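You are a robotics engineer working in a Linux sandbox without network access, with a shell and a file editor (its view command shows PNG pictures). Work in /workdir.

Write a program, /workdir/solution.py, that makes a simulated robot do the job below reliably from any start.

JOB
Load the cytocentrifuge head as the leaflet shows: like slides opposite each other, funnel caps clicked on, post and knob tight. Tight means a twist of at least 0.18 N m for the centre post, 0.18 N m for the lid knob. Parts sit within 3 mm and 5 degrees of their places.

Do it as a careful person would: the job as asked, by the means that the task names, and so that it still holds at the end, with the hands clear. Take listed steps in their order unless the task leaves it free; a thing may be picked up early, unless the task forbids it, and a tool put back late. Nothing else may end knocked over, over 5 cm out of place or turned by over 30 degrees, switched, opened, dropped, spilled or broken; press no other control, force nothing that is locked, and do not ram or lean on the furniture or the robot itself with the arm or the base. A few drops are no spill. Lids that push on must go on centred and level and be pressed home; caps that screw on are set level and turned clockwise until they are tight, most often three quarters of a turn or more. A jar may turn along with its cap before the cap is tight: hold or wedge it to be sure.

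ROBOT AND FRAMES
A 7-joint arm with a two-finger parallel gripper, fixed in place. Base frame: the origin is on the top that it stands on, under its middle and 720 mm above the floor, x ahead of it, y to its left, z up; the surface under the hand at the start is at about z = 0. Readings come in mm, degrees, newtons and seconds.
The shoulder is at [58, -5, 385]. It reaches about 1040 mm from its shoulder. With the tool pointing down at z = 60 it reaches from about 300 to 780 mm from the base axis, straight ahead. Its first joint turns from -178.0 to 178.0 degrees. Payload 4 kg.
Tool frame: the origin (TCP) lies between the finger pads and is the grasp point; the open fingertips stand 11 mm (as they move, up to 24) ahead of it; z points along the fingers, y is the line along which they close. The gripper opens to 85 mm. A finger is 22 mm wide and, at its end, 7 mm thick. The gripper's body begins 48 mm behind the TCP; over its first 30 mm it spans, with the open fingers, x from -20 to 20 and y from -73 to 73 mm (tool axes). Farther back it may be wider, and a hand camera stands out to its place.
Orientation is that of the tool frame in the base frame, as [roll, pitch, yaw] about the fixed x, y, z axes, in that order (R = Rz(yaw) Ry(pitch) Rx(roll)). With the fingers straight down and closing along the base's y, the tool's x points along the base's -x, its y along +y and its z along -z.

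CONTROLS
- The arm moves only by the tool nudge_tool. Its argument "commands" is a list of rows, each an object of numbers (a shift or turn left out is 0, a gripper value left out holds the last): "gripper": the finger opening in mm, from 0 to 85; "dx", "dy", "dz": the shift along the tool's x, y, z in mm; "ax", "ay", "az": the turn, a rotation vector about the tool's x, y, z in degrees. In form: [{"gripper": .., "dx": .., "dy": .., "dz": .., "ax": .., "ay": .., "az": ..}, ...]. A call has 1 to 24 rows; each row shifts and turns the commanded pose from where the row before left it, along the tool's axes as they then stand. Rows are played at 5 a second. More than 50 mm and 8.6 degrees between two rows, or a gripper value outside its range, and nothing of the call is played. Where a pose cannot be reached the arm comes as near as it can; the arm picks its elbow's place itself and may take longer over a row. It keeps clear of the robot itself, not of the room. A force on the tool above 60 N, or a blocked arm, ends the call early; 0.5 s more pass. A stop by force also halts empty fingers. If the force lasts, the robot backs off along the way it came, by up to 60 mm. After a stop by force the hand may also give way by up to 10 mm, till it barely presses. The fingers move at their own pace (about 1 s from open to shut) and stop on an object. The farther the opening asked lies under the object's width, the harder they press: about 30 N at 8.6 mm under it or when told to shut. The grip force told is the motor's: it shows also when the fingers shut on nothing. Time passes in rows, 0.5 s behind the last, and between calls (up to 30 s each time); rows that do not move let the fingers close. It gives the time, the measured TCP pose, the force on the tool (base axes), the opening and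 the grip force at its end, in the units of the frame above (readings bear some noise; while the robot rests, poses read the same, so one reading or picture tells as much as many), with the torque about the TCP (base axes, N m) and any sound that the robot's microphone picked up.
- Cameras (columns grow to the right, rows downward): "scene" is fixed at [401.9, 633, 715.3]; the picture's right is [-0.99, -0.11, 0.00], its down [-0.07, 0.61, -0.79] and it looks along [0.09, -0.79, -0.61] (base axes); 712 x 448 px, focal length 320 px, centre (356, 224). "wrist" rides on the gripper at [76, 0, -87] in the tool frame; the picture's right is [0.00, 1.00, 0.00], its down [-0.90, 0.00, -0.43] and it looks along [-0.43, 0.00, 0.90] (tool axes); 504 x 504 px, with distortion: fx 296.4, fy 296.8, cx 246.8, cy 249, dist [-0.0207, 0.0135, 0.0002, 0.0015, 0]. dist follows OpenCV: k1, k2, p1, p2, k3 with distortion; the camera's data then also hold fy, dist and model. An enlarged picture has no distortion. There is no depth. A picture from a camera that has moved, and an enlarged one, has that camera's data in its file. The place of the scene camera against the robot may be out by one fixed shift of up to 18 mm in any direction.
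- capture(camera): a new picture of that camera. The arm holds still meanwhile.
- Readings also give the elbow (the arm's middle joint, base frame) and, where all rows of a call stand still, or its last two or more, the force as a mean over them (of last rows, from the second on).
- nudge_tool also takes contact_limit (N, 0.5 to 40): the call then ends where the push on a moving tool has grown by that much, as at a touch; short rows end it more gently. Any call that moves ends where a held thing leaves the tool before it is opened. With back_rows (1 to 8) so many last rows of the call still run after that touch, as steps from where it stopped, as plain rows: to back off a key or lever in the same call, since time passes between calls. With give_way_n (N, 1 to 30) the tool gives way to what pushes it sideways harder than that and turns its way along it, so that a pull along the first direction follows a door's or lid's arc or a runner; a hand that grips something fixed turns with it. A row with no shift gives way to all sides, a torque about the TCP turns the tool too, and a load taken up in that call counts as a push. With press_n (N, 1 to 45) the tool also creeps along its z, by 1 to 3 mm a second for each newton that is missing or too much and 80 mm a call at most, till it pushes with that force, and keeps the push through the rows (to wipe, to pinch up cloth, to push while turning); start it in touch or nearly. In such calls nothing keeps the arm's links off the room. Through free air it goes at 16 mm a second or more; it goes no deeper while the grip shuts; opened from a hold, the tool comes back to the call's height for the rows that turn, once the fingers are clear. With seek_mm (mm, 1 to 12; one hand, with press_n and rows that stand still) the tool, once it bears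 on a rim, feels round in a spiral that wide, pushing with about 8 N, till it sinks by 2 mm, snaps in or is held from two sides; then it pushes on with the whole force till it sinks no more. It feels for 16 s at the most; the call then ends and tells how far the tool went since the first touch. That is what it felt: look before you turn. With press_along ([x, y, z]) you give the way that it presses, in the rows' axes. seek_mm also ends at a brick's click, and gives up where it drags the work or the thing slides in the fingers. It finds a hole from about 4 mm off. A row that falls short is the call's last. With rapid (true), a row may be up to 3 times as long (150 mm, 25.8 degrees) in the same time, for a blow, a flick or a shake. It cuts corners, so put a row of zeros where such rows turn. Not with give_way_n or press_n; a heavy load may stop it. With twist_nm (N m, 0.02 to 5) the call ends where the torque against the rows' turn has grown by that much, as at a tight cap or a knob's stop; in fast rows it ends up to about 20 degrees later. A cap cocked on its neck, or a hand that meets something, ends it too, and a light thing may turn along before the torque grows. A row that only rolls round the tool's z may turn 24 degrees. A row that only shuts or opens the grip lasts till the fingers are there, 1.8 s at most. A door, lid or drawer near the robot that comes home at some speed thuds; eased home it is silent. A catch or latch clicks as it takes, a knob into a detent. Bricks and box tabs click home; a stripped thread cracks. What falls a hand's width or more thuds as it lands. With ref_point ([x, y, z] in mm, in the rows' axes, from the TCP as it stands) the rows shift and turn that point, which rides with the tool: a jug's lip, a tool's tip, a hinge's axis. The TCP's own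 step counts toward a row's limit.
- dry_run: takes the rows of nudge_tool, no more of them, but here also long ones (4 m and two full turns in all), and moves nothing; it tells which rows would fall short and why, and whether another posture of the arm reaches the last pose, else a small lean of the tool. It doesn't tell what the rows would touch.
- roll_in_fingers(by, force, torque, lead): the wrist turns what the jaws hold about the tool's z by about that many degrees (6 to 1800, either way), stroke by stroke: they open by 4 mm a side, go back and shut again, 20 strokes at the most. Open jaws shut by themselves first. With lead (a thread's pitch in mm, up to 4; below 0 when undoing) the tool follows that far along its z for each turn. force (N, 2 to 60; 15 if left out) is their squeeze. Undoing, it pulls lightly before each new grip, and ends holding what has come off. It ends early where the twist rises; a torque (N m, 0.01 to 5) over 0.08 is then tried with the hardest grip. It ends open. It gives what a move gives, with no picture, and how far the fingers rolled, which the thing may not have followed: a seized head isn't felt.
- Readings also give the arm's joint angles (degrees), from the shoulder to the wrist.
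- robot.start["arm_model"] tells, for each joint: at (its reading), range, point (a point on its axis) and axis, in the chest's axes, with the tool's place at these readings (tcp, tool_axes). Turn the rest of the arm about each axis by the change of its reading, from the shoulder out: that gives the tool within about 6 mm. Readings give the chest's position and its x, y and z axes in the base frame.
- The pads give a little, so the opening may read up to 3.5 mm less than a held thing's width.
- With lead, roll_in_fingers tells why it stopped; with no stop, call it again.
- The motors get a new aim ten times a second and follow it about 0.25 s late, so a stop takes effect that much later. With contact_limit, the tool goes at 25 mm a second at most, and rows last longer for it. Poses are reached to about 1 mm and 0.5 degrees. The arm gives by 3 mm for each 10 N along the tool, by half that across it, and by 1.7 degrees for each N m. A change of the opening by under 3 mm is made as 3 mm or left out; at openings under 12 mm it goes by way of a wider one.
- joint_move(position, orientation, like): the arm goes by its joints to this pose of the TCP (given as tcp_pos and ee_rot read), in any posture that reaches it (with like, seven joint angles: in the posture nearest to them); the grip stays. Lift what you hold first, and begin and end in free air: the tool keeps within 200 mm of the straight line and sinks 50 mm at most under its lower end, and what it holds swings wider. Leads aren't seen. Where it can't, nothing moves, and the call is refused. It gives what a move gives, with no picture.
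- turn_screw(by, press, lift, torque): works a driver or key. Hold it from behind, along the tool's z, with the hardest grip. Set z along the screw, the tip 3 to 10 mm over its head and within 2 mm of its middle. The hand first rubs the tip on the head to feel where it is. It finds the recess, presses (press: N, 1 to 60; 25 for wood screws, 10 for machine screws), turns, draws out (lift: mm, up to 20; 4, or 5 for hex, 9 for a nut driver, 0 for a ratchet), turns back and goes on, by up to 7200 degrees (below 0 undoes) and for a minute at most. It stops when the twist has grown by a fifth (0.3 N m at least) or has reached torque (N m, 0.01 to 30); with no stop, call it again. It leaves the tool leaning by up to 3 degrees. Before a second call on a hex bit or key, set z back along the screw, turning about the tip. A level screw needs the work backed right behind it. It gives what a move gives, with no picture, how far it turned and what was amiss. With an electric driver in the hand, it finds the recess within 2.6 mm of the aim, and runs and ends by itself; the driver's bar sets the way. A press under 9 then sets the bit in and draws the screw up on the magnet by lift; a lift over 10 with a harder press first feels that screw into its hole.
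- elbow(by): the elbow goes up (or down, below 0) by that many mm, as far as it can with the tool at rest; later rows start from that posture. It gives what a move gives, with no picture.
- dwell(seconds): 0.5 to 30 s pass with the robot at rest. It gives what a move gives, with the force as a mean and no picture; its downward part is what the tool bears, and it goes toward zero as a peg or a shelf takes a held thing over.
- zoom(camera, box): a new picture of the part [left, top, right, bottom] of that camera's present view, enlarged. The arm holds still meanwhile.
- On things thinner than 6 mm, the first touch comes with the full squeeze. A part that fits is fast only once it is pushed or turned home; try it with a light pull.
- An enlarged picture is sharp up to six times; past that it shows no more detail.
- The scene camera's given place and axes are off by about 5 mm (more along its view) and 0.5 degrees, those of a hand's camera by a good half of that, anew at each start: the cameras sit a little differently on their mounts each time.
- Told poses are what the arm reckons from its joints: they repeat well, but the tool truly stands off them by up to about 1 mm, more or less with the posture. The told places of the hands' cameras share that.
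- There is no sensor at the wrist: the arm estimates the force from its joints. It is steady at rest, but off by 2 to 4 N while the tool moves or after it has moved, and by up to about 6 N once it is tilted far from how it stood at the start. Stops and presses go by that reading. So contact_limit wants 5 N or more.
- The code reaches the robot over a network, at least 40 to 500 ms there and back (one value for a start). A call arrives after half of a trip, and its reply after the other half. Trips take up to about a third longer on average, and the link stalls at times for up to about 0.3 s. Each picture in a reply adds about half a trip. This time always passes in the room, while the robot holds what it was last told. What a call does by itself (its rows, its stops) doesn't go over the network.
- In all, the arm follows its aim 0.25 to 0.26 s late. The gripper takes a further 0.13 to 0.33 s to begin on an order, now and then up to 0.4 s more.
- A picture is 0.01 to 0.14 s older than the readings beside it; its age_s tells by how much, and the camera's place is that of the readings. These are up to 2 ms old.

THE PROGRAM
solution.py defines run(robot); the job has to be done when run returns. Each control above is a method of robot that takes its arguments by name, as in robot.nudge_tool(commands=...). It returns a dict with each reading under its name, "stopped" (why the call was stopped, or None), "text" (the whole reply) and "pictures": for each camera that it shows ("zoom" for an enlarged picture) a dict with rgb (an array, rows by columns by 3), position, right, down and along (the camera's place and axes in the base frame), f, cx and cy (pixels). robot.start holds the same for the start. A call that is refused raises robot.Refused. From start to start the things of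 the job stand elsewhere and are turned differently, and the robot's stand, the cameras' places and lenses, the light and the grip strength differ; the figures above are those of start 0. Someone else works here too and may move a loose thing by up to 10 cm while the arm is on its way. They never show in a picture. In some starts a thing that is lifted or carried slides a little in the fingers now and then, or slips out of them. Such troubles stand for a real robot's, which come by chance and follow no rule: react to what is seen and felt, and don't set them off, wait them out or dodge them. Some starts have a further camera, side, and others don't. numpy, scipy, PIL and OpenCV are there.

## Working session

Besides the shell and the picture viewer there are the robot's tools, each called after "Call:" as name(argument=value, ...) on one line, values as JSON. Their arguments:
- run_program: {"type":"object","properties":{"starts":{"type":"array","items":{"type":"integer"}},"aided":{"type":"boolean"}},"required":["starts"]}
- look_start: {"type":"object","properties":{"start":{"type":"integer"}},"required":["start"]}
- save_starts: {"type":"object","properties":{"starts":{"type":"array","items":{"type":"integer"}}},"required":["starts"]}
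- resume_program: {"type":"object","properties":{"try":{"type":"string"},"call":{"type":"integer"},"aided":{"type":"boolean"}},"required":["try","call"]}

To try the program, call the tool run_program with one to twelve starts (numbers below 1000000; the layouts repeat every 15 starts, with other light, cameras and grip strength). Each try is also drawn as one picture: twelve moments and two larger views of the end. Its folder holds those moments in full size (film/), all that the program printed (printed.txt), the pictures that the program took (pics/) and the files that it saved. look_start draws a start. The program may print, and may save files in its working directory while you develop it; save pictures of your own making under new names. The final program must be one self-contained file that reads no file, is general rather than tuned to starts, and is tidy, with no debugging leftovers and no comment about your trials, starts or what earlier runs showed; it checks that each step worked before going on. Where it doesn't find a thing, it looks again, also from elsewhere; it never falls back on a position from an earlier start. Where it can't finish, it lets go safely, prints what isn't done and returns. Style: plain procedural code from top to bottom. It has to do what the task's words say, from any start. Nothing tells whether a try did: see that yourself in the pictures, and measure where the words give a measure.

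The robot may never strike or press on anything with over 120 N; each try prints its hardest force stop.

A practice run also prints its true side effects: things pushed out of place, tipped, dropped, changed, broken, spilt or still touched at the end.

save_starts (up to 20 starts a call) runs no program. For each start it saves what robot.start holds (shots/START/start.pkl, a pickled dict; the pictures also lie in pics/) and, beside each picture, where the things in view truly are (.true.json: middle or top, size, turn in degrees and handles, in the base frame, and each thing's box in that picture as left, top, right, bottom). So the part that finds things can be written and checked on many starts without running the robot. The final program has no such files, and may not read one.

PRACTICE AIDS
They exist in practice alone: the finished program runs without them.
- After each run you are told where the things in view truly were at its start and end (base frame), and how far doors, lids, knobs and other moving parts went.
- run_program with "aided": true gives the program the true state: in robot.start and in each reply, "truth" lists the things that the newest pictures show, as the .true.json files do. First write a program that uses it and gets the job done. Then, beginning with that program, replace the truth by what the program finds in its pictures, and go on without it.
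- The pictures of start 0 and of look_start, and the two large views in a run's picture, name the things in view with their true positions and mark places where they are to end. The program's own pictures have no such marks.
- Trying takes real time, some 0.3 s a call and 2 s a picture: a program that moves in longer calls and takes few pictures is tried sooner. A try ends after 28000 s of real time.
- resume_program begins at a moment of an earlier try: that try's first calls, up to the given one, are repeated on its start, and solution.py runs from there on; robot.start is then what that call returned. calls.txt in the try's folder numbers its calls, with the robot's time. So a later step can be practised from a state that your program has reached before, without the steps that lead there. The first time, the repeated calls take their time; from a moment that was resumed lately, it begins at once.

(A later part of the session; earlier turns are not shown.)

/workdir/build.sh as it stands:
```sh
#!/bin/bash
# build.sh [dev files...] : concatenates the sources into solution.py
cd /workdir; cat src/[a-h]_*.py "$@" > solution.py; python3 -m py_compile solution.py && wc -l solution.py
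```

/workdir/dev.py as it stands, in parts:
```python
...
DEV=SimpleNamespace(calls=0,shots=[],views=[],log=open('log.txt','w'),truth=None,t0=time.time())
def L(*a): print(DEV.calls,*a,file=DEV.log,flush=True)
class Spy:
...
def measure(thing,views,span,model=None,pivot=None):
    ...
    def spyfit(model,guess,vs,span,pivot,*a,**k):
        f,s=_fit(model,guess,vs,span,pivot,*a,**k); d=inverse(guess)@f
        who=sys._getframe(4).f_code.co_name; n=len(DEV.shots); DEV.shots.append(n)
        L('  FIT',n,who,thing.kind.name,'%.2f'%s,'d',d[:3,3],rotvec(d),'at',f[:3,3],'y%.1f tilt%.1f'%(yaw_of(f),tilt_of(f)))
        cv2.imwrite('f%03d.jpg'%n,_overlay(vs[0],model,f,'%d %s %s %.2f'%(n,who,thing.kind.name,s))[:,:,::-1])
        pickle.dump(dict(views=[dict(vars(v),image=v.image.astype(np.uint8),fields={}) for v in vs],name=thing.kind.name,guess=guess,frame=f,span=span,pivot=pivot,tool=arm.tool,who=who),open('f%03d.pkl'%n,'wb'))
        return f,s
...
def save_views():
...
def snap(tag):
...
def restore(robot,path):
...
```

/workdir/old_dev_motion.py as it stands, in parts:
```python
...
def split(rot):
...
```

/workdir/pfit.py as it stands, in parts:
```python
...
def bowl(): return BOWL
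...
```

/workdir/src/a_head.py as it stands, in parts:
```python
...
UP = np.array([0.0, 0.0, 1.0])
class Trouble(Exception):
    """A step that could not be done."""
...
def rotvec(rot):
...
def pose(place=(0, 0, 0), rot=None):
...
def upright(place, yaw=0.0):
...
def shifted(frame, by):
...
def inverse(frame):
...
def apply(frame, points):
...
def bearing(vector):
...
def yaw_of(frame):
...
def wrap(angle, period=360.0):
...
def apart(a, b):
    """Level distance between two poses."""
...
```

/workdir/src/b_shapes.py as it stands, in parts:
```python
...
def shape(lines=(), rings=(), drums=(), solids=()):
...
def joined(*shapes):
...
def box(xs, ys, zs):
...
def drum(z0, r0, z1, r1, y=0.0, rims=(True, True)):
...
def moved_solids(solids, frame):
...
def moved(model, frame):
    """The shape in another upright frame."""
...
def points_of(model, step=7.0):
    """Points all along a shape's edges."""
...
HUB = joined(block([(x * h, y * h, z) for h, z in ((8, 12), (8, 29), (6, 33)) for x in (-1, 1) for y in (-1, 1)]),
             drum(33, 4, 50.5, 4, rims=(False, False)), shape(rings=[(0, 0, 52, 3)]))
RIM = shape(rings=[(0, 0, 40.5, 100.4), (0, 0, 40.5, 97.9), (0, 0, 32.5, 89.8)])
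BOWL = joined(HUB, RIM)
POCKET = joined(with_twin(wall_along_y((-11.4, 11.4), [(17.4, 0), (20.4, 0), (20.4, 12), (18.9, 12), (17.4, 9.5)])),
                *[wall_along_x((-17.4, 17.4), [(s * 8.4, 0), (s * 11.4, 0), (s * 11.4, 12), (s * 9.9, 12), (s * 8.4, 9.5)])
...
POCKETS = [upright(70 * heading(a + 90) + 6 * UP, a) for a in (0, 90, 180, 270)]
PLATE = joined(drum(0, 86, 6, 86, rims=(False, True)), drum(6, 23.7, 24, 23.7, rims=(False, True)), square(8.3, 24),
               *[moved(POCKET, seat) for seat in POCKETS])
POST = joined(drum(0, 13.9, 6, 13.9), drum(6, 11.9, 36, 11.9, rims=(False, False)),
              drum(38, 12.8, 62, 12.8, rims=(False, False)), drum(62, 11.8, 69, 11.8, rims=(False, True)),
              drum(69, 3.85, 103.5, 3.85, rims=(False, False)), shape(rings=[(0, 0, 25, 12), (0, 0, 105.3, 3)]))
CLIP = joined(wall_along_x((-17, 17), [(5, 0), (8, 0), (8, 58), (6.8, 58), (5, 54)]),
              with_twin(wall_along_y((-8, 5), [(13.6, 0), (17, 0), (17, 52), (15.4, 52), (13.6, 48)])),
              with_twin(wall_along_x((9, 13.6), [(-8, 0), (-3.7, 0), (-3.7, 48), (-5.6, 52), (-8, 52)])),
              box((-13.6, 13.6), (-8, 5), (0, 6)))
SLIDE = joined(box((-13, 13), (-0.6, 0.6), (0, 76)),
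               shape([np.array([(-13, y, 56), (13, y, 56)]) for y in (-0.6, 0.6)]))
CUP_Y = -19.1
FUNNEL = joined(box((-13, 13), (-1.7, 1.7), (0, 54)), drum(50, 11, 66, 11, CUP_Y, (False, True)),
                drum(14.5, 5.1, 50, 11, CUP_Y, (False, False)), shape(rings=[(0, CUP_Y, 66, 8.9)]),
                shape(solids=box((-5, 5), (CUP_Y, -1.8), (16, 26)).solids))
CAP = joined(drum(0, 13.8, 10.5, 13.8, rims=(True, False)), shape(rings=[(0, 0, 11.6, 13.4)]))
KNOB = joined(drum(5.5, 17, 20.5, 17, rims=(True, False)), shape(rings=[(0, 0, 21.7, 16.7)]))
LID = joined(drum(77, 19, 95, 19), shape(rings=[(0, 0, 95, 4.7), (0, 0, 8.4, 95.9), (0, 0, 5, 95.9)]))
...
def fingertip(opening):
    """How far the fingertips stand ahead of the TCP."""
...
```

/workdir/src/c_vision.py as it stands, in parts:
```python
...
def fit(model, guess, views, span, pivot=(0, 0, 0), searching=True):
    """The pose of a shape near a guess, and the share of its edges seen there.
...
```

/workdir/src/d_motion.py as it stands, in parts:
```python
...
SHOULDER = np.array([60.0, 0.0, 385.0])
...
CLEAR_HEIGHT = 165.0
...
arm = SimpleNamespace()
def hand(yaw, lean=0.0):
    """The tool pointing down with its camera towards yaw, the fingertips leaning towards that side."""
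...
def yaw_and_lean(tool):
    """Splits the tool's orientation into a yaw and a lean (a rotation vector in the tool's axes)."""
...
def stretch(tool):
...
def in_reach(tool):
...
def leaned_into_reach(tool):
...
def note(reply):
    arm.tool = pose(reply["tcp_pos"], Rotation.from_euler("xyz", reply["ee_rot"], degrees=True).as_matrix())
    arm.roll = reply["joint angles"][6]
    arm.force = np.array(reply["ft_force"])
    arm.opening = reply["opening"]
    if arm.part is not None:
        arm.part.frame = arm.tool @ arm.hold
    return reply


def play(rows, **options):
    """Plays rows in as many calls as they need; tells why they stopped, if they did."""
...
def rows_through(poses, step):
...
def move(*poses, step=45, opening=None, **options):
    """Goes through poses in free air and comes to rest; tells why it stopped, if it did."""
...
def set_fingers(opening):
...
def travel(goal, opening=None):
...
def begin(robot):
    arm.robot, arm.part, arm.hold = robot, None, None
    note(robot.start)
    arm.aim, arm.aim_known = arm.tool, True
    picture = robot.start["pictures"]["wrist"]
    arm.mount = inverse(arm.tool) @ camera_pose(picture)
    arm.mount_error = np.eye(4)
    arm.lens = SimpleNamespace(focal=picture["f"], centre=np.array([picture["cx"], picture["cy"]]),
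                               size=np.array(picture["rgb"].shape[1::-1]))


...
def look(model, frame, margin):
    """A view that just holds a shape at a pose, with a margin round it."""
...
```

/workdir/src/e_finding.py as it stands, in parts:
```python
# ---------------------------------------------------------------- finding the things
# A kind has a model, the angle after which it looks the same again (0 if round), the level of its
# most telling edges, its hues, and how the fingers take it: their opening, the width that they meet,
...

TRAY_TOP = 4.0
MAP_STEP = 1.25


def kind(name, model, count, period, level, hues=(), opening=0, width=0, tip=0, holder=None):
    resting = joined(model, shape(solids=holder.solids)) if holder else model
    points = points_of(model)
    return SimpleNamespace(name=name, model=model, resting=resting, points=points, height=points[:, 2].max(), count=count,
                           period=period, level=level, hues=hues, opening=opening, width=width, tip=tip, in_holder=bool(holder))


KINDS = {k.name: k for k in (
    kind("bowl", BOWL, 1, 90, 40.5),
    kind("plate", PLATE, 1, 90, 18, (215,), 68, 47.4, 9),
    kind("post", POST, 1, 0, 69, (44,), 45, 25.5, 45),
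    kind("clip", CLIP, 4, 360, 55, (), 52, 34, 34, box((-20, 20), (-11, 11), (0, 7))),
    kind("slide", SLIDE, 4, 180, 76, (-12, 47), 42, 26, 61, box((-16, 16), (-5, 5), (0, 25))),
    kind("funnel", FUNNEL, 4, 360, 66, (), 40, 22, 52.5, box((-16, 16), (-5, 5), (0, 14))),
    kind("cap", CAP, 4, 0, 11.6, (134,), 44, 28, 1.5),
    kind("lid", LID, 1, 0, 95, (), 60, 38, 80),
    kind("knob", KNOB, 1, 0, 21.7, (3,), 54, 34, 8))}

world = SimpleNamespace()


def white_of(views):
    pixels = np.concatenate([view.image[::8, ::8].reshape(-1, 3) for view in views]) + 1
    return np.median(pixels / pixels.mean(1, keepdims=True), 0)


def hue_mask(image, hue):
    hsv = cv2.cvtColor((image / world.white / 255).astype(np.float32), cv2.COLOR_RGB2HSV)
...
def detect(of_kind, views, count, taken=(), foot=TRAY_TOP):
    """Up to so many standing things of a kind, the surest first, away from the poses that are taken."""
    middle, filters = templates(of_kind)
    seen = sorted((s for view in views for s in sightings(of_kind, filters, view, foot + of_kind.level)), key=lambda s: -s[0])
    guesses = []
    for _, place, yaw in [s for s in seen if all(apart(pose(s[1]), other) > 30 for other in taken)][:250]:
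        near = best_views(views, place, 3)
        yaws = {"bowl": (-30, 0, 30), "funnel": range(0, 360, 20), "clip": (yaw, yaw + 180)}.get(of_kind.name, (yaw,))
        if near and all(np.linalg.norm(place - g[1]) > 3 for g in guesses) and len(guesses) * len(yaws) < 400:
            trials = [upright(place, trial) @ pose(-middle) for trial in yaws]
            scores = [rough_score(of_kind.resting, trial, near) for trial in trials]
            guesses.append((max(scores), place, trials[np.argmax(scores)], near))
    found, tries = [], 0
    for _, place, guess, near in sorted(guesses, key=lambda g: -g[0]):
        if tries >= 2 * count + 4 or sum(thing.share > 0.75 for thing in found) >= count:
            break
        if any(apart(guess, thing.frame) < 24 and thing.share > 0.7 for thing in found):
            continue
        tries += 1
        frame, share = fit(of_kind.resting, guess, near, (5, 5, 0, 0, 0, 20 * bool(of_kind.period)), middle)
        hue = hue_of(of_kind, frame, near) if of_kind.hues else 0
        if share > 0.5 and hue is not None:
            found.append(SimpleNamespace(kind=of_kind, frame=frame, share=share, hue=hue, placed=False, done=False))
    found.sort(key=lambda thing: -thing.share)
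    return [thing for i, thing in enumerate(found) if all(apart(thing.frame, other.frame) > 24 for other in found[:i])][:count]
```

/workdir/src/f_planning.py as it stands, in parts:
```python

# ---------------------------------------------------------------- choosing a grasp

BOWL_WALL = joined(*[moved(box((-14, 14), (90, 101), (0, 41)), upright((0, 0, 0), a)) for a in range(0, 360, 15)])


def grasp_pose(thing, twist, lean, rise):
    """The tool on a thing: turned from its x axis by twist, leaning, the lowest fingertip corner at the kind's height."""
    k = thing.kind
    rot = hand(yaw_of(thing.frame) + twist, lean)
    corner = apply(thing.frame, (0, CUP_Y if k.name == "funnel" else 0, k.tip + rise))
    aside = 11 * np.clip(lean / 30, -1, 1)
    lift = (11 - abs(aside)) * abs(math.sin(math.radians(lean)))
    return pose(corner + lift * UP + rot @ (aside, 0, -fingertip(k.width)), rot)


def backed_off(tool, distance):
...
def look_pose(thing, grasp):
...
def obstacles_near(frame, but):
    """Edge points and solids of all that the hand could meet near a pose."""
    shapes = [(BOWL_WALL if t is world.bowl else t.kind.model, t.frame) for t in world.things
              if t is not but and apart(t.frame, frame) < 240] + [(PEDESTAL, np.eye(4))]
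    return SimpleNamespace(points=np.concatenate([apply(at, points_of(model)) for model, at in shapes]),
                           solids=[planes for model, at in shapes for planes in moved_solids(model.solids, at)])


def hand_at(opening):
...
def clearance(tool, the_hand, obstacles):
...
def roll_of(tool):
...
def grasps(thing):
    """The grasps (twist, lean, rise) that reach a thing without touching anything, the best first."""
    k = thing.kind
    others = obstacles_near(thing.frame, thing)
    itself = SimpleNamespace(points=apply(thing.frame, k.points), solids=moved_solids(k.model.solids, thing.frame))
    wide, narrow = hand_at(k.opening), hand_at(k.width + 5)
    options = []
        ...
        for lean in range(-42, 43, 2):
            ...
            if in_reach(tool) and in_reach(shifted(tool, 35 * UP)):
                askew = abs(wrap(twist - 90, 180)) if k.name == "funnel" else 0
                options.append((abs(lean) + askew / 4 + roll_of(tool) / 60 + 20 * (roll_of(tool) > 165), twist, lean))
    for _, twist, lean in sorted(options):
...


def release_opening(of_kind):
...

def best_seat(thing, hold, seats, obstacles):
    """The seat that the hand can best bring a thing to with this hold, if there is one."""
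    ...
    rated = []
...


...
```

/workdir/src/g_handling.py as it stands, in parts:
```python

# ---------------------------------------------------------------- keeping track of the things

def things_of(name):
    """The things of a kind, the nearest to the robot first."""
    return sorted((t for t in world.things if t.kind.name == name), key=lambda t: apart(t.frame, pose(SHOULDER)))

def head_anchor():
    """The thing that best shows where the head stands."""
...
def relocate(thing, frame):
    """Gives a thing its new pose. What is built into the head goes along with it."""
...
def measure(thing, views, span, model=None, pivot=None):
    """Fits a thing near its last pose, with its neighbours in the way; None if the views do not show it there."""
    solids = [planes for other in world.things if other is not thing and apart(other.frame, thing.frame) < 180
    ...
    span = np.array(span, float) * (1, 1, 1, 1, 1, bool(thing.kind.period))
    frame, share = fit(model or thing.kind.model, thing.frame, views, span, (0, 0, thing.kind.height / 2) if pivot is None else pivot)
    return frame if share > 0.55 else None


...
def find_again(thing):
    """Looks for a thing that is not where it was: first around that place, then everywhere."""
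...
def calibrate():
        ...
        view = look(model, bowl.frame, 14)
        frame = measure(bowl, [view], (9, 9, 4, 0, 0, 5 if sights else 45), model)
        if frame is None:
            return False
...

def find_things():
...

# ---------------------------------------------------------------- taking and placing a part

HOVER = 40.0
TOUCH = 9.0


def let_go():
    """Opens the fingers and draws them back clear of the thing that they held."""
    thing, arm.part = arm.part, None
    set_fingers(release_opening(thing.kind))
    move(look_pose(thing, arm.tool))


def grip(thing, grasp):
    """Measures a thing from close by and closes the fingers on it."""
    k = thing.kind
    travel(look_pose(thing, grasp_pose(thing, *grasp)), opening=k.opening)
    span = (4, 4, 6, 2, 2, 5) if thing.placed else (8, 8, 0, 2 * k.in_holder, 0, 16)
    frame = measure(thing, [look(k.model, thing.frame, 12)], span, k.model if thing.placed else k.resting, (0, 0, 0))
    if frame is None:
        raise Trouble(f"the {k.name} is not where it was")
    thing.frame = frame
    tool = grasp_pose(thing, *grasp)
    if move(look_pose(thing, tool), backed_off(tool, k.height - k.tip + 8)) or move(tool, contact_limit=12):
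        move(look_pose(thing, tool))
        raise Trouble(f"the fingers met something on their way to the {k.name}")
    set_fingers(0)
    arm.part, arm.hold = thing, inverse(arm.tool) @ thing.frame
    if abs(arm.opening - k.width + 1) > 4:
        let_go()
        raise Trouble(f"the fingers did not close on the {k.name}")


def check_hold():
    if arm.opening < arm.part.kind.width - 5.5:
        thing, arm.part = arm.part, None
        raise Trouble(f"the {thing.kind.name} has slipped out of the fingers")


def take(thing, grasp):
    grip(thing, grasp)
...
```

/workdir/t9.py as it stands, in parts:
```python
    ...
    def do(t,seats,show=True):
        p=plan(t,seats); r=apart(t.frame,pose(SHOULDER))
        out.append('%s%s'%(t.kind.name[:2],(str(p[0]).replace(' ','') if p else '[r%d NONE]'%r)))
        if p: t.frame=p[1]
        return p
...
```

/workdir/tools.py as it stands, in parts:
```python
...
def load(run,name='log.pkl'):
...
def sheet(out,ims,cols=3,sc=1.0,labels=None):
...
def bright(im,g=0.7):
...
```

```bash
cd /workdir && python3 - <<'E'
s=open('src/e_finding.py').read()
a=s.index('# A kind has'); b=s.index('world = SimpleNamespace()')
s=s[:a]+'''
TRAY_TOP = 4.0
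MAP_STEP = 1.25


def kind(name, model, count, period, level, hues=(), width=0, tip=0, entry=0, slack=2.0, holder=None, bulk=None):
    """What is known of one kind of part.

    period: the turn after which it looks the same again (0 if round); level: the height of its most
    telling edges; width and tip: how wide the fingers meet it and how high over its foot they end;
    entry: how high over its seat it first engages; slack: how high it may stand when it is let go;
    holder: what hides its foot on the tray; bulk: the room it takes, where the model does not tell."""
    points = points_of(model)
    return SimpleNamespace(name=name, model=model, count=count, period=period, level=level, hues=hues, width=width,
                           opening=width + 18, tip=tip, entry=entry, slack=slack, holder=holder, bulk=bulk or model,
                           resting=joined(model, shape(solids=holder.solids)) if holder else model,
                           points=points, height=points[:, 2].max())


KINDS = {k.name: k for k in (
    kind("bowl", BOWL, 1, 90, 40.5, bulk=BOWL_WALL),
    kind("plate", PLATE, 1, 90, 18, (215,), 47.4, 9, 21),
    kind("post", POST, 1, 0, 69, (44,), 25.5, 45, 16, 7),
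    kind("clip", CLIP, 4, 360, 55, (), 34, 34, 12, holder=box((-20, 20), (-11, 11), (0, 7))),
    kind("slide", SLIDE, 4, 180, 76, (-12, 47), 26, 61, 52, 3, holder=box((-16, 16), (-5, 5), (0, 25))),
    kind("funnel", FUNNEL, 4, 360, 66, (), 22, 52.5, 46, 3, holder=box((-16, 16), (-5, 5), (0, 14))),
    kind("cap", CAP, 4, 0, 11.6, (134,), 28, 1.5, 9, 4),
    kind("lid", LID, 1, 0, 95, (), 38, 80, 32, 2.5, bulk=joined(LID, drum(0, 96, 77, 96))),
    kind("knob", KNOB, 1, 0, 21.7, (3,), 34, 8, 14, 8))}

'''+s[b:]
s=s.replace("hue=hue, placed=False, done=False)","hue=hue, placed=False)")
open('src/e_finding.py','w').write(s)

s=open('src/f_planning.py').read()
wall=s[s.index('BOWL_WALL ='):s.index('def grasp_pose')]
s=s.replace('\n'+wall,'\n')
s=s.replace("(BOWL_WALL if t is world.bowl else t.kind.model, t.frame)","(t.kind.bulk, t.frame)")
s=s.replace('''askew = abs(wrap(twist - 90, 180)) if k.name == "funnel" else 0
                options.append((abs(lean) + askew / 4 +''','''askew = abs(wrap(twist - 90, 180)) / 4 + 12 * (twist < 0) if k.name == "funnel" else 0
                options.append((abs(lean) + askew +''')
s=s[:s.index('def best_seat')]+'''def best_place(thing, hold, places, obstacles):
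    """Of some places (host, seat in its frame), the one that the hand can best bring a thing to with this hold."""
    the_hand = hand_at(release_opening(thing.kind))
    rated = []
    for rank, (host, seat) in enumerate(places):
        tool = host.frame @ seat @ inverse(hold)
        if in_reach(tool) and in_reach(shifted(tool, (thing.kind.entry + HOVER) * UP)):
            room = clearance(tool, the_hand, obstacles)
            if room > 2:
                rated.append((roll_of(tool) / 90 + 4 * (roll_of(tool) > 165) - min(room, 10), rank))
    return places[min(rated)[1]] if rated else None


def plan(thing, places):
    """A grasp, a host and a seat that go together, or None."""
    obstacles = obstacles_near(places[0][0].frame, thing)
    for grasp in grasps(thing):
        place = best_place(thing, inverse(grasp_pose(thing, *grasp)) @ thing.frame, places, obstacles)
        if place:
            return grasp, *place
    return None
'''
s=s.replace("choosing a grasp\n","choosing a grasp\n\nHOVER = 40.0\n\n")
open('src/f_planning.py','w').write(s)
s=open('src/b_shapes.py').read()
s=s.replace("BOWL = joined(HUB, RIM)\n","BOWL = joined(HUB, RIM)\n"+wall.strip()+"\n")
open('src/b_shapes.py','w').write(s)

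s=open('src/d_motion.py').read()
s=s.replace('''    arm.opening = reply["opening"]
''','''    arm.opening = reply["opening"]
    arm.heard += str(reply.get("heard", ""))
''')
s=s.replace("arm.robot, arm.part, arm.hold = robot, None, None",'arm.robot, arm.part, arm.hold, arm.heard = robot, None, None, ""')
open('src/d_motion.py','w').write(s)

s=open('src/g_handling.py').read()
s=s[:s.index('# ---------------------------------------------------------------- taking and placing')]
s=s.replace('''    """Fits a thing near its last pose, with its neighbours in the way; None if the views do not show it there."""''','''    """Fits a thing near its last pose, with its neighbours in the way: the pose and the share of edges seen."""''')
s=s.replace('''    frame, share = fit(model or thing.kind.model, thing.frame, views, span, (0, 0, thing.kind.height / 2) if pivot is None else pivot)
    return frame if share > 0.55 else None
''','''    return fit(model or thing.kind.model, thing.frame, views, span, (0, 0, thing.kind.height / 2) if pivot is None else pivot)
''')
s=s.replace('''        frame = measure(bowl, [view], (9, 9, 4, 0, 0, 5 if sights else 45), model)
        if frame is None:''','''        frame, share = measure(bowl, [view], (9, 9, 4, 0, 0, 5 if sights else 45), model)
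        if share < SEEN:''')
s=s.replace("keeping track of the things\n","keeping track of the things\n\nSEEN = 0.56\n\n")
s+='''# ---------------------------------------------------------------- taking and placing a part

def grip_point(of_kind):
    return np.array([0, CUP_Y * (of_kind.name == "funnel"), of_kind.tip + 5])


def let_go():
    """Opens the fingers and draws them back clear of the thing that they held."""
    thing, arm.part = arm.part, None
    set_fingers(release_opening(thing.kind))
    move(look_pose(thing, arm.tool))


def grip(thing, grasp):
    """Measures a thing from close by and closes the fingers on it."""
    k = thing.kind
    travel(look_pose(thing, grasp_pose(thing, *grasp)), opening=k.opening)
    span = (4, 4, 5, 0, 0, 5) if thing.placed else (8, 8, 0, 2 * (k.name == "slide"), 0, 16)
    frame, share = measure(thing, [look(k.model, thing.frame, 12)], span, k.model if thing.placed else k.resting, (0, 0, 0))
    if share < SEEN:
        find_again(thing)
        raise Trouble(f"the {k.name} was not where it had been")
    thing.frame = frame
    tool = grasp_pose(thing, *grasp)
    if move(look_pose(thing, tool), tool, contact_limit=12):
        move(look_pose(thing, tool))
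        raise Trouble(f"the fingers met something on their way to the {k.name}")
    set_fingers(0)
    arm.part, arm.hold = thing, inverse(arm.tool) @ thing.frame
    if abs(arm.opening - k.width + 1) > 4:
        let_go()
        raise Trouble(f"the fingers did not close on the {k.name}")


def check_hold():
    thing = arm.part
    if arm.opening < thing.kind.width - 5.5:
        arm.part = None
        raise Trouble(f"the {thing.kind.name} has slipped out of the fingers")


def take(thing, grasp):
    grip(thing, grasp)
    thing.home, thing.was_placed, thing.placed = thing.frame, thing.placed, False
    move(shifted(arm.aim, 35 * UP) if thing.kind.holder or thing.was_placed else backed_off(arm.aim, 35), step=12)
    check_hold()


def measure_hold(view):
    """Measures how the held part sits in the fingers. It counts as tipped only if that fits clearly better."""
    thing = arm.part
    frame, share = measure(thing, [view], (4, 4, 9, 0, 0, 5), pivot=grip_point(thing.kind))
    if share < 0.8:
        tipped, tipped_share = measure(thing, [view], (4, 4, 9, 10, 10, 5), pivot=grip_point(thing.kind))
        if tipped_share > share + 0.12:
            frame, share = tipped, tipped_share
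    if share < SEEN:
        raise Trouble(f"the {thing.kind.name} does not sit in the fingers as it should")
    thing.frame, arm.hold = frame, inverse(arm.tool) @ frame


def tool_for(seat, rise):
    """The tool pose that holds the part so high over a seat."""
    return shifted(seat, rise * UP) @ inverse(arm.hold)


def hover_over(seat, entry):
    """Holds the part over a seat, measures its hold, and gives a view of both."""
    travel(tool_for(seat, entry + HOVER))
    check_hold()
    mouth = shape(rings=[(0, 0, z, 22) for z in (entry - 25, entry)])
    view = look(joined(moved(arm.part.kind.model, pose((entry + HOVER) * UP)), mouth), seat, 5)
    measure_hold(view)
    return view


def lower(seat, entry):
    """Lowers the held part to a touch, slowly where it enters and where it lands; tells how high it stands."""
    goal = tool_for(seat, entry + 4)
    for _ in range(3):
        if move(goal) or apart(arm.tool, goal) < 0.55:
            break
    rises = [entry + 4.0]
    while rises[-1] > -7:
        rises.append(rises[-1] - (5 if 7 < rises[-1] < entry - 6 else 1.4))
    move(*[shifted(arm.aim, (rise - rises[0]) * UP) for rise in rises[1:]], contact_limit=9)
    check_hold()
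    return arm.part.frame[2, 3] - seat[2, 3]


def set_down(frame):
    """Stands the held part on a free spot or in an empty holder."""
    thing = arm.part
    entry = points_of(thing.kind.holder)[:, 2].max() if thing.kind.holder else 0
    for _ in range(3):
        hover_over(frame, entry)
        if lower(frame, entry) < 3:
            break
        move(tool_for(frame, entry + HOVER), step=12)
    else:
        raise Trouble(f"the {thing.kind.name} cannot be set down")
    let_go()
    thing.frame = frame


def head_stands_still():
    """Checks from above that the head stands where it stood, and looks for it if not."""
    anchor = head_anchor()
    if measure(anchor, [look(anchor.kind.model, anchor.frame, 5)], (3, 3, 1, 0, 0, 3))[1] > SEEN:
        return True
    find_again(anchor)
    return False


def insert(host, seat):
    """Brings the held part into a seat, which is given in the frame of its host."""
    k = arm.part.kind
    for attempt in range(5):
        above = tool_for(host.frame @ seat, CLEAR_HEIGHT - (host.frame @ seat)[2, 3])
        travel(leaned_into_reach(above @ pose((-125, 0, 0)) if host is world.bowl else above))
        check_hold()
        if not head_stands_still():
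            continue
        view = hover_over(host.frame @ seat, k.entry)
        if host is not world.bowl:
            frame, share = measure(host, [view], (2.5, 2.5, 0, 0, 0, 2))
            if share < SEEN:
                continue
            relocate(host, frame)
        if -3.5 < lower(host.frame @ seat, k.entry) < k.slack:
            return
        move(tool_for(host.frame @ seat, k.entry + HOVER), step=12)
    raise Trouble(f"the {k.name} does not go into its seat")


def stands_in(thing, seat, slack):
    """Looks whether a thing that has been let go stands in its seat."""
    thing.frame = upright(thing.frame[:3, 3], yaw_of(thing.frame))
    frame, share = measure(thing, [look(thing.kind.model, thing.frame, 8)], (5, 5, 3, 0, 0, 5))
    if share < SEEN:
        return False
    thing.frame = frame
    turned = abs(wrap(yaw_of(frame) - yaw_of(seat))) if thing.kind.period else 0
    return apart(frame, seat) < 2.8 and frame[2, 3] - seat[2, 3] < slack + 1 and turned < 5
'''
open('src/g_handling.py','w').write(s)
E
cat > src/h_job.py <<'E'


# ---------------------------------------------------------------- the steps of the job

TIGHT_TORQUE = 0.33
THREAD_LEAD = 1.25
MOST_PUSH = 46.0


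def all_round(host, place):
    return [(host, upright(place, yaw)) for yaw in range(0, 360, 15)]


def bring_nearer(thing):
    """Moves a part that cannot be fitted from where it stands to a place where another of its kind stood."""
    homes = [t.home for t in things_of(thing.kind.name) if t.placed]
    for home in sorted(homes, key=lambda home: apart(home, pose(SHOULDER))):
        choice = plan(thing, [(SimpleNamespace(frame=home), np.eye(4))])
        if choice and apart(home, thing.frame) > 30:
            take(thing, choice[0])
            return set_down(home)
    raise Trouble(f"there is no way to take the {thing.kind.name}")


def install(thing, places):
    """Puts a part into one of some places (host, seat in its frame), and tells which."""
    for attempt in range(7):
        try:
            choice = plan(thing, places)
            if choice is None:
                bring_nearer(thing)
                continue
            grasp, host, seat = choice
            take(thing, grasp)
            insert(host, seat)
            let_go()
            thing.placed = True
            if stands_in(thing, host.frame @ seat, thing.kind.slack):
                thing.frame = host.frame @ seat
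                return host, seat
            print(f"the {thing.kind.name} does not stand in its seat")
        except Trouble as trouble:
            print(trouble)
            if arm.part is not None:
                set_down(thing.home)
    raise Trouble(f"the {thing.kind.name} could not be put in")


def tighten(thing):
    """Screws down a post or knob that stands on its stud."""
    seat = thing.frame
    for attempt in range(4):
        try:
            grasp = next((g for g in grasps(thing) if g[1] == 0), None)
            if grasp is None:
                raise Trouble(f"the hand cannot stand upright over the {thing.kind.name}")
            grip(thing, grasp)
        except Trouble as trouble:
            print(trouble)
            continue
        for _ in range(4):
            stopped = note(arm.robot.roll_in_fingers(by=1800, force=30, torque=TIGHT_TORQUE, lead=THREAD_LEAD))["stopped"]
            if stopped:
                break
        arm.aim, arm.aim_known = arm.tool, False
        let_go()
        if stands_in(thing, seat, 1.5) and "torque asked" in str(stopped):
            thing.frame = seat
            return
    raise Trouble(f"the {thing.kind.name} did not get tight")


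def click_on(cap):
    """Presses a cap with the shut fingertips until it snaps. The hand keeps the funnel from leaning away."""
    tool = pose(apply(cap.frame, (0, 0, cap.kind.height + 1.5 + fingertip(0))), hand(yaw_and_lean(arm.tool)[0]))
    for attempt in range(3):
        if "snap" in arm.heard:
            break
        move(shifted(tool, 6 * UP), opening=0)
        move(shifted(tool, -6 * UP), step=1.5, contact_limit=6)
        start = arm.tool
        for _ in range(14):
            if "snap" in arm.heard or arm.force[2] > MOST_PUSH:
                break
            goal = shifted(arm.aim, (start - arm.tool)[:3, 3] * (0.9, 0.9, 0) - 3 * UP)
            rows, arm.aim = rows_through([goal], 45) + [{"dz": 0.0}], goal
            if play(rows):
                break
        move(start, shifted(start, 45 * UP), step=15)
    if "snap" not in arm.heard or not stands_in(cap, cap.frame, 1.5):
        raise Trouble("a cap did not click on")


def fit_plate():
    plate = one("plate")
    quarters = round((yaw_of(plate.frame) - yaw_of(world.bowl.frame)) / 90)
    install(plate, [(world.bowl, upright((0, 0, 12), 90 * quarters))])


def fit_post():
    install(one("post"), all_round(one("plate"), (0, 0, 24.5)))
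    tighten(one("post"))


def fit_clips():
    free = [(one("plate"), seat) for seat in POCKETS]
    for clip in things_of("clip")[::-1]:
        seat = install(clip, free)[1]
        free = [place for place in free if place[1] is not seat]


def clips_in_turn():
    return sorted(things_of("clip"), key=lambda clip: bearing(apply(inverse(one("plate").frame), clip.frame[:3, 3]) + (0, 9, 0)))


def fit_slides():
    first, second, third, fourth = clips_in_turn()
    for slide, clip in zip(sorted(things_of("slide"), key=lambda slide: slide.hue), (first, third, second, fourth)):
        if slide.frame[:3, 1] @ clip.home[:3, 1] < 0:
            slide.frame = slide.frame @ upright((0, 0, 0), 180)
        install(slide, [(clip, pose((0, 4, 6)))])


def fit_funnels():
    free = [(clip, pose((0, -1.5, 6))) for clip in things_of("clip")]
    while free:
        loose = [funnel for funnel in things_of("funnel")[::-1] if not funnel.placed]
        clip = install(next((funnel for funnel in loose if plan(funnel, free)), loose[-1]), free)[0]
        free = [place for place in free if place[0] is not clip]


def fit_caps():
    for cap, funnel in zip(things_of("cap"), things_of("funnel")):
        arm.heard = ""
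        install(cap, all_round(funnel, (0, CUP_Y, 57.5)))
        click_on(cap)


def fit_lid():
    install(one("lid"), all_round(one("post"), (0, 0, -4)))


def fit_knob():
    install(one("knob"), all_round(one("post"), (0, 0, 91)))
    tighten(one("knob"))


def one(name):
    return things_of(name)[0]


STEPS = (("plate", fit_plate), ("post", fit_post), ("clip", fit_clips), ("slide", fit_slides),
         ("funnel", fit_funnels), ("cap", fit_caps), ("lid", fit_lid), ("knob", fit_knob))
E
python3 - <<'E'
s=open('/workdir/dev.py').read()
s=s.replace("who=sys._getframe(4).f_code.co_name;","who=sys._getframe(4).f_code.co_name;")
s+='''
_lower=lower
def lower(seat,entry):
    h=_lower(seat,entry); e=inverse(seat)@arm.part.frame; L('  LOWERED',arm.part.kind.name,e[:3,3],rotvec(e)); return h
_take=take
def take(thing,grasp):
    L('TAKE',thing.kind.name,grasp); return _take(thing,grasp)
_print=print
def print(*a,**k):
    _print(*a,**k)
    if 'file' not in k: L('PRINT',*a)
def dev_run(robot,resume=None,until=None,steps=None):
    robot=Spy(robot); names=[n for n,_ in STEPS]
    try:
        if resume:
            restore(robot,resume); tag=resume.split('_')[-1][:-4]; names=names[names.index(tag)+1:] if tag in names else names
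            arm.heard=''
        else:
            begin(robot); find_things(); save_views()
            L('THINGS',*['%s%s y%.0f %.2f;'%(t.kind.name,t.frame[:2,3].round(),yaw_of(t.frame),t.share) for t in world.things])
            L('mount',arm.mount_error[:3,3],rotvec(arm.mount_error)); snap('found')
        for n in steps or names:
            dict(STEPS)[n](); snap(n)
            if n==until: break
        move(shifted(arm.aim,100*UP)); print('done, real %.0f s'%(time.time()-DEV.t0))
    except Exception: traceback.print_exc(file=sys.stdout); traceback.print_exc(file=DEV.log)
'''
open('/workdir/dev.py','w').write(s)
s=open('/workdir/t9.py').read()
s=s.replace("p=plan(t,seats);","p=plan(t,[(SimpleNamespace(frame=x),np.eye(4)) for x in seats]);").replace("t.frame=p[1]","t.frame=p[1].frame")
open('/workdir/t9.py','w').write(s)
E
cat > x2.py <<'E'
def run(robot): dev_run(robot)
E
./build.sh dev.py x2.py; python3 t9.py 0 6 11 | cut -c1-600
```

```text
1305 solution.py
0 8s pl(-120,0,0) po(-105,-16,0) cl(-90,0,0) cl(-90,0,0) cl(-90,0,0) cl(-90,0,0) sl(-90,0,0) sl(-90,0,0) sl(-90,0,0) sl(-90,0,0) fu(90,0,0) fu(90,-8,0) fu(75,-24,0) fu[r857 NONE] fu(60,-36,0) fu(90,0,0) ca(-165,0,0) ca(-165,0,0) ca(-150,0,0) ca(-150,0,0) li(-165,4,0) kn(-90,0,0)
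6 7s pl(-120,-6,0) po[r155 NONE] cl(-90,0,0) cl(-90,0,0) cl(-90,0,0) cl(-90,0,0) sl(-90,0,0) sl(-90,0,0) sl(-90,0,0) sl(-90,0,0) fu(90,0,0) fu(90,-12,0) fu(75,-26,0) fu[r865 NONE] fu(60,-36,0) fu(90,0,0) ca(-165,0,0) ca(-150,0,0) ca(-150,0,0) ca(-150,0,0) li(-165,2,0) kn(-75,-2,0)
11 7s pl(-120,0,0) po(-90,-4,0) cl(-90,0,0) cl(-90,0,0) cl(-90,0,0) cl(-90,0,0) sl(-90,0,0) sl(-90,0,0) fu(90,-6,0) fu(75,-20,0) fu(60,-32,0) fu(-135,42,0) ca(-165,0,0) ca(-165,0,0) ca(-150,0,0) ca(-150,0,0) li(-165,14,0) kn(-90,0,0)
```

```bash
cd /workdir && cat > t10.py <<'E'
exec(open('devv.py').read())
for f in ('d_motion','e_finding','f_planning'): exec(open(f'src/{f}.py').read())
p=SimpleNamespace(kind=KINDS['post'],frame=upright((143,131,4)),placed=False); world.things=[p,SimpleNamespace(kind=KINDS['knob'],frame=upright((213,197,4)))]; world.bowl=None
k=p.kind; others=obstacles_near(p.frame,p); itself=SimpleNamespace(points=apply(p.frame,k.points),solids=moved_solids(k.model.solids,p.frame)); wide,narrow=hand_at(k.opening),hand_at(k.width+5)
for tw in (0,15,30,165,-180,-165):
  for lean in (-42,-36,-30,-24,24,30,36,42):
    t=grasp_pose(p,tw,lean,0)
    if in_reach(t): print(tw,lean,'%.0f %.0f'%(stretch(t),stretch(shifted(t,35*UP))),'%.1f %.1f %.1f'%(clearance(t,narrow,itself),clearance(t,wide,others),clearance(look_pose(p,t),wide,others)),'roll %.0f'%roll_of(t))
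E
python3 t10.py; python3 - <<'E'
import sys; sys.path.insert(0,'/workdir')
from tools import *
L=load('007'); print([(i,l['tag']) for i,l in enumerate(L)])
sheet('a',[bright(l['pic']['rgb']) for l in L[:8]],4,0.8)
E
```

```text
0 -42 335 329 2.6 3.6 50.0 roll 55
0 -36 306 301 2.6 0.7 46.1 roll 56
0 -30 277 274 2.6 -0.8 40.0 roll 57
15 -42 355 348 2.5 -3.2 46.1 roll 41
15 -36 324 320 2.5 -5.4 40.7 roll 41
15 -30 294 291 2.5 -7.2 33.8 roll 42
15 -24 265 264 2.5 -8.0 33.9 roll 42
30 -42 368 362 2.4 -9.9 36.1 roll 26
30 -36 338 333 2.4 -11.8 30.5 roll 27
30 -30 306 303 2.4 -14.1 30.3 roll 27
30 -24 276 275 2.4 -13.2 29.4 roll 27
165 36 283 277 2.5 -5.4 40.7 roll 109
165 42 311 304 2.5 -3.2 45.9 roll 110
-180 30 277 274 2.6 -0.8 40.0 roll 123
-180 36 306 301 2.6 0.7 46.1 roll 124
-180 42 335 329 2.6 3.6 50.0 roll 125
-165 24 265 264 2.5 -8.0 33.9 roll 138
-165 30 294 291 2.5 -7.2 33.8 roll 138
-165 36 324 320 2.5 -5.4 40.7 roll 139
-165 42 355 348 2.5 -3.2 46.1 roll 139
[(0, 'hand'), (1, 'hand'), (2, 'hand'), (3, 'all'), (4, 'all'), (5, 'all'), (6, 'all'), (7, 'all')]
```

View /workdir/v/a.png

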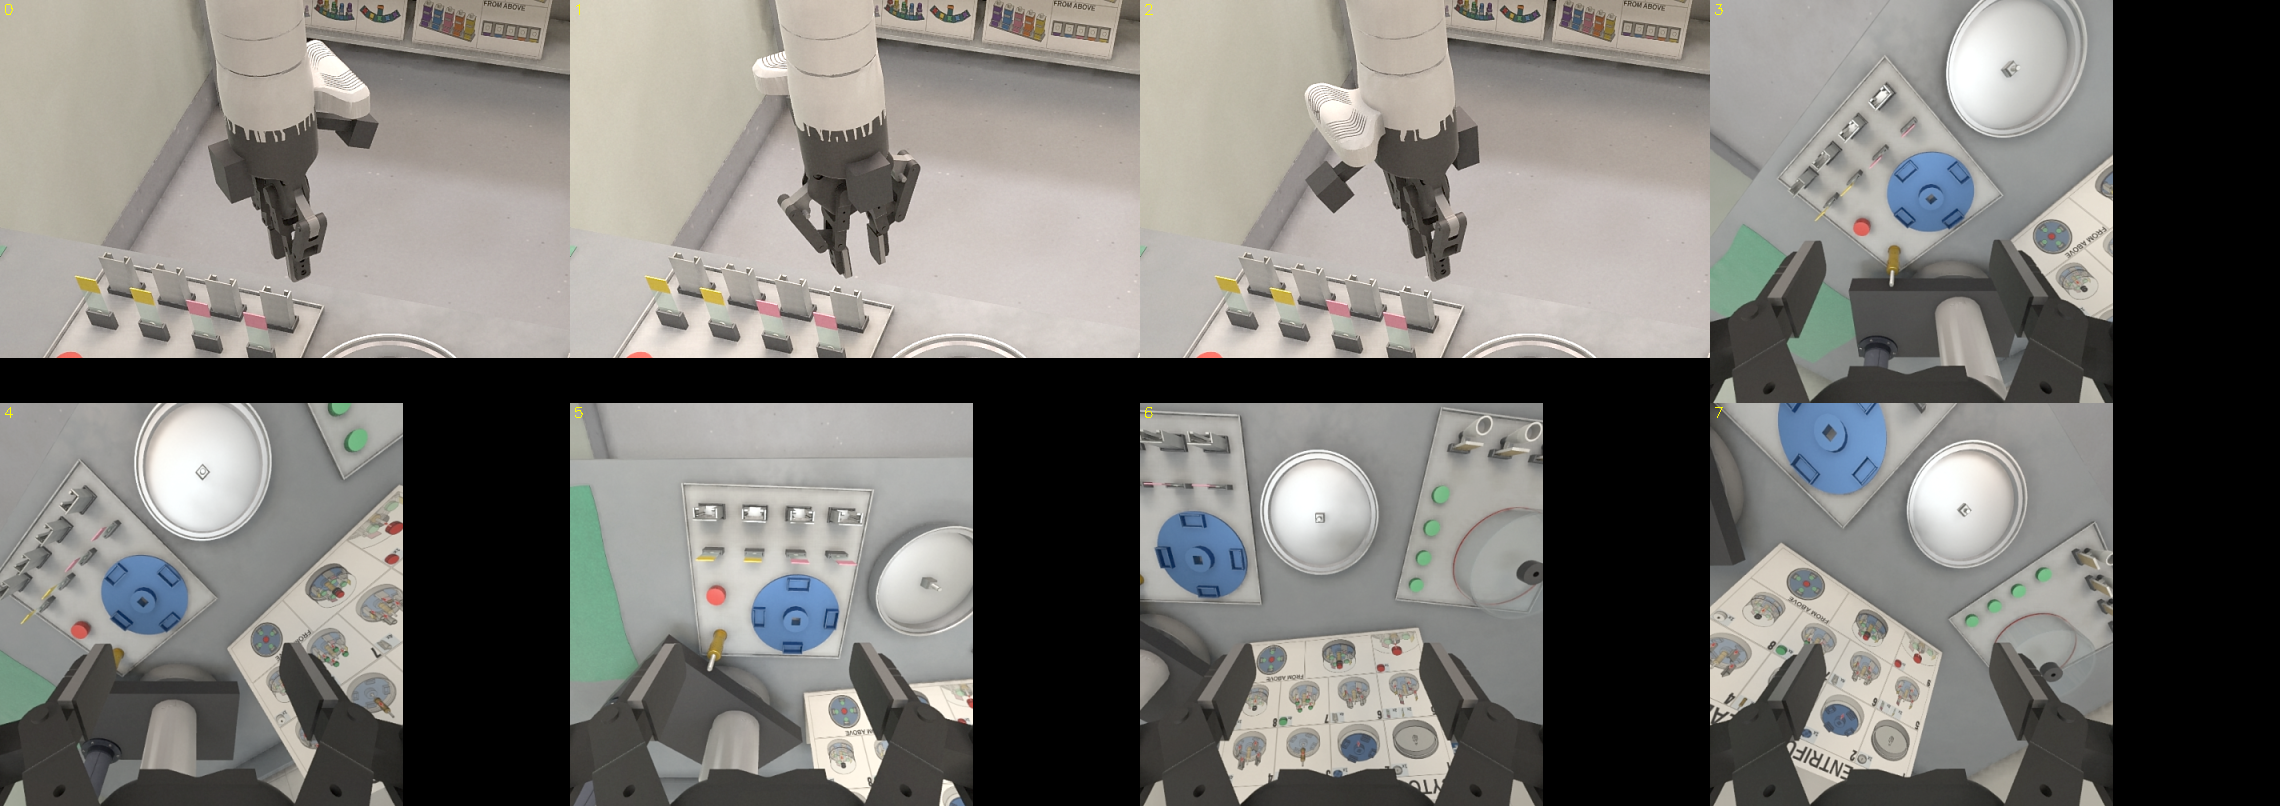

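```bash
cd /workdir && python3 - <<'E'
s=open('src/f_planning.py').read()
s=s.replace("aside = 11 * np.clip(lean / 30, -1, 1)",'aside = 11 * np.clip(lean / 30, -1, 1) if k.name == "funnel" else 0')
open('src/f_planning.py','w').write(s)
s=open('src/e_finding.py').read()
s=s.replace("25.5, 45, 16, 7","25.5, 43, 16, 7")
open('src/e_finding.py','w').write(s)
E
python3 t10.py | head -4; python3 t9.py 6 | cut -c1-100; ./build.sh dev.py x2.py
```

```text
0 -42 343 336 2.6 8.5 54.1 roll 53
0 -36 314 309 2.6 8.2 50.2 roll 54
0 -30 285 282 2.6 7.5 46.6 roll 54
0 -24 256 255 2.6 5.3 41.3 roll 55
6 6s pl(-120,-6,0) po(-135,-26,0) cl(-90,0,0) cl(-90,0,0) cl(-90,0,0) cl(-90,0,0) sl(-90,0,0) sl(-90
1305 solution.py
```

Call:
run_program(starts=[0,6])

```text
start 0: the program ran to its end; ended at 772 s after 332 calls; force stops 0; side effects: cy funnel3 is still touched; picture: runs/015_start0/film.png
truly, at the start (base frame, mm): rotor bowl middle [550.0, -19.0, 26.0], turned 136.0 degrees; carrier plate middle [312.0, 75.0, 16.0], turned 135.0 degrees; slide clip middle [489.0, 166.0, 33.0], turned 135.0 degrees; cell slide middle [445.0, 123.0, 42.0], turned 135.0 degrees; sample funnel middle [899.0, -206.0, 37.0], turned 139.0 degrees; slide clip middle [440.0, 216.0, 33.0], turned 135.0 degrees; cell slide middle [347.0, 222.0, 42.0], turned 135.0 degrees; sample funnel middle [846.0, -160.0, 37.0], turned 139.0 degrees; slide clip middle [391.0, 266.0, 33.0], turned 135.0 degrees; cell slide middle [396.0, 172.0, 42.0], turned 135.0 degrees; sample funnel middle [793.0, -114.0, 37.0], turned 139.0 degrees; slide clip middle [342.0, 315.0, 33.0], turned 135.0 degrees; cell slide middle [298.0, 272.0, 42.0], turned 135.0 degrees; sample funnel middle [740.0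, -68.0, 37.0], turned 139.0 degrees; rotor lid middle [729.0, -302.0, 52.0], turned 139.0 degrees; funnel cap middle [677.0, -125.0, 10.0], turned 139.0 degrees
truly, at the end (base frame, mm): rotor bowl middle [550.0, -19.0, 26.0], turned 136.0 degrees; carrier plate middle [550.0, -19.0, 24.0], turned 137.0 degrees; slide clip middle [499.0, 29.0, 47.0], turned 47.0 degrees; cell slide middle [497.0, 31.0, 62.0], turned 47.0 degrees; sample funnel middle [511.0, 18.0, 57.0], turned 47.0 degrees; slide clip middle [497.0, -76.0, 51.0], turned 137.0 degrees; cell slide middle [492.0, -84.0, 64.0], turned 137.0 degrees; sample funnel middle [588.0, 20.0, 57.0], turned -43.0 degrees; slide clip middle [598.0, 32.0, 47.0], turned -43.0 degrees; cell slide middle [603.0, -69.0, 62.0], turned -133.0 degrees; sample funnel middle [590.0, -56.0, 57.0], turned -133.0 degrees; slide clip middle [601.0, -67.0, 47.0], turned -133.0 degrees; cell slide middle [601.0, 35.0, 62.0], turned -43.0 degrees; sample funnel middle [500.0, -88.0, 123.0], turned 148.0 degrees; rotor lid middle [729.0, -302.0, 52.0], turned 139.0 degrees; funnel cap middle [677.0, -125.0, 10.0], turned 139.0 degrees
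the funnel does not stand in its seat
the funnel was not where it had been
the funnel does not go into its seat
Traceback (most recent call last):
  File "solution.py", line 1106, in install
    insert(host, seat)
    ~~~~~~^^^^^^^^^^^^
  File "solution.py", line 1060, in insert
    raise Trouble(f"the {k.name} does not go into its seat")
<run_path>.Trouble: the funnel does not go into its seat

During handling of the above exception, another exception occurred:

Traceback (most recent call last):
  File "solution.py", line 1301, in dev_run
    dict(STEPS)[n](); snap(n)
    ~~~~~~~~~~~~~~^^
  File "solution.py", line 1199, in fit_funnels
    clip = install(next((funnel for funnel in loose if plan(funnel, free)), loose[-1]), free)[0]
           ~~~~~~~^^^^^^^^^^^^^^^^^^^^^^^^^^^^^^^^^^^^^^^^^^^^^^^^^^^^^^^^^^^^^^^^^^^^^^^^^^^
  File "solution.py", line 1116, in install
    set_down(thing.home)
    ~~~~~~~~^^^^^^^^^^^^
  File "solution.py", line 1023, in set_down
    hover_over(frame, entry)
    ~~~~~~~~~~^^^^^^^^^^^^^^
  File "solution.py", line 1000, in hover_over
    measure_hold(view)
    ~~~~~~~~~~~~^^^^^^
  File "solution.py", line 985, in measure_hold
    raise Trouble(f"the {thing.kind.name} does not sit in the fingers as it should")
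<run_path>.Trouble: the funnel does not sit in the fingers as it should

start 6: the program ran to its end; ended at 551 s after 171 calls; force stops 0; side effects: cy clip0 on the floor; picture: runs/015_start6/film.png
truly, at the start (base frame, mm): rotor bowl middle [501.0, -57.0, 26.0], turned 135.0 degrees; carrier plate middle [282.0, 56.0, 16.0], turned 133.0 degrees; slide clip middle [462.0, 142.0, 33.0], turned 133.0 degrees; cell slide middle [416.0, 100.0, 42.0], turned 133.0 degrees; sample funnel middle [879.0, -301.0, 37.0], turned 128.0 degrees; slide clip middle [414.0, 193.0, 33.0], turned 133.0 degrees; cell slide middle [321.0, 202.0, 42.0], turned 133.0 degrees; sample funnel middle [836.0, -247.0, 37.0], turned 128.0 degrees; slide clip middle [366.0, 244.0, 33.0], turned 133.0 degrees; cell slide middle [369.0, 151.0, 42.0], turned 133.0 degrees; sample funnel middle [792.0, -192.0, 37.0], turned 128.0 degrees; slide clip middle [319.0, 295.0, 33.0], turned 133.0 degrees; cell slide middle [273.0, 253.0, 42.0], turned 133.0 degrees; sample funnel middle [749.0, -137.0, 37.0], turned 128.0 degrees; rotor lid middle [694.0, -365.0, 52.0], turned 128.0 degrees; funnel cap middle [676.0, -182.0, 10.0], turned 128.0 degrees
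truly, at the end (base frame, mm): rotor bowl middle [501.0, -57.0, 26.0], turned 135.0 degrees; carrier plate middle [501.0, -57.0, 24.0], turned 135.0 degrees; slide clip middle [649.0, 614.0, -712.0], turned 35.0 degrees; cell slide middle [417.0, 99.0, 42.0], turned 133.0 degrees; sample funnel middle [879.0, -301.0, 37.0], turned 128.0 degrees; slide clip middle [414.0, 193.0, 33.0], turned 133.0 degrees; cell slide middle [321.0, 202.0, 42.0], turned 133.0 degrees; sample funnel middle [836.0, -247.0, 37.0], turned 128.0 degrees; slide clip middle [367.0, 244.0, 33.0], turned 133.0 degrees; cell slide middle [369.0, 151.0, 42.0], turned 133.0 degrees; sample funnel middle [792.0, -192.0, 37.0], turned 128.0 degrees; slide clip middle [319.0, 295.0, 33.0], turned 133.0 degrees; cell slide middle [273.0, 253.0, 42.0], turned 133.0 degrees; sample funnel middle [749.0, -137.0, 37.0], turned 128.0 degrees; rotor lid middle [694.0, -365.0, 52.0], turned 128.0 degrees; funnel cap middle [676.0, -182.0, 10.0], turned 128.0 degrees
the clip has slipped out of the fingers
the clip was not where it had been
the clip was not where it had been
the clip was not where it had been
the clip was not where it had been
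the clip was not where it had been
the clip was not where it had been
Traceback (most recent call last):
  File "solution.py", line 1301, in dev_run
    dict(STEPS)[n](); snap(n)
    ~~~~~~~~~~~~~~^^
  File "solution.py", line 1179, in fit_clips
    seat = install(clip, free)[1]
           ~~~~~~~^^^^^^^^^^^^
  File "solution.py", line 1117, in install
    raise Trouble(f"the {thing.kind.name} could not be put in")
<run_path>.Trouble: the clip could not be put in
```

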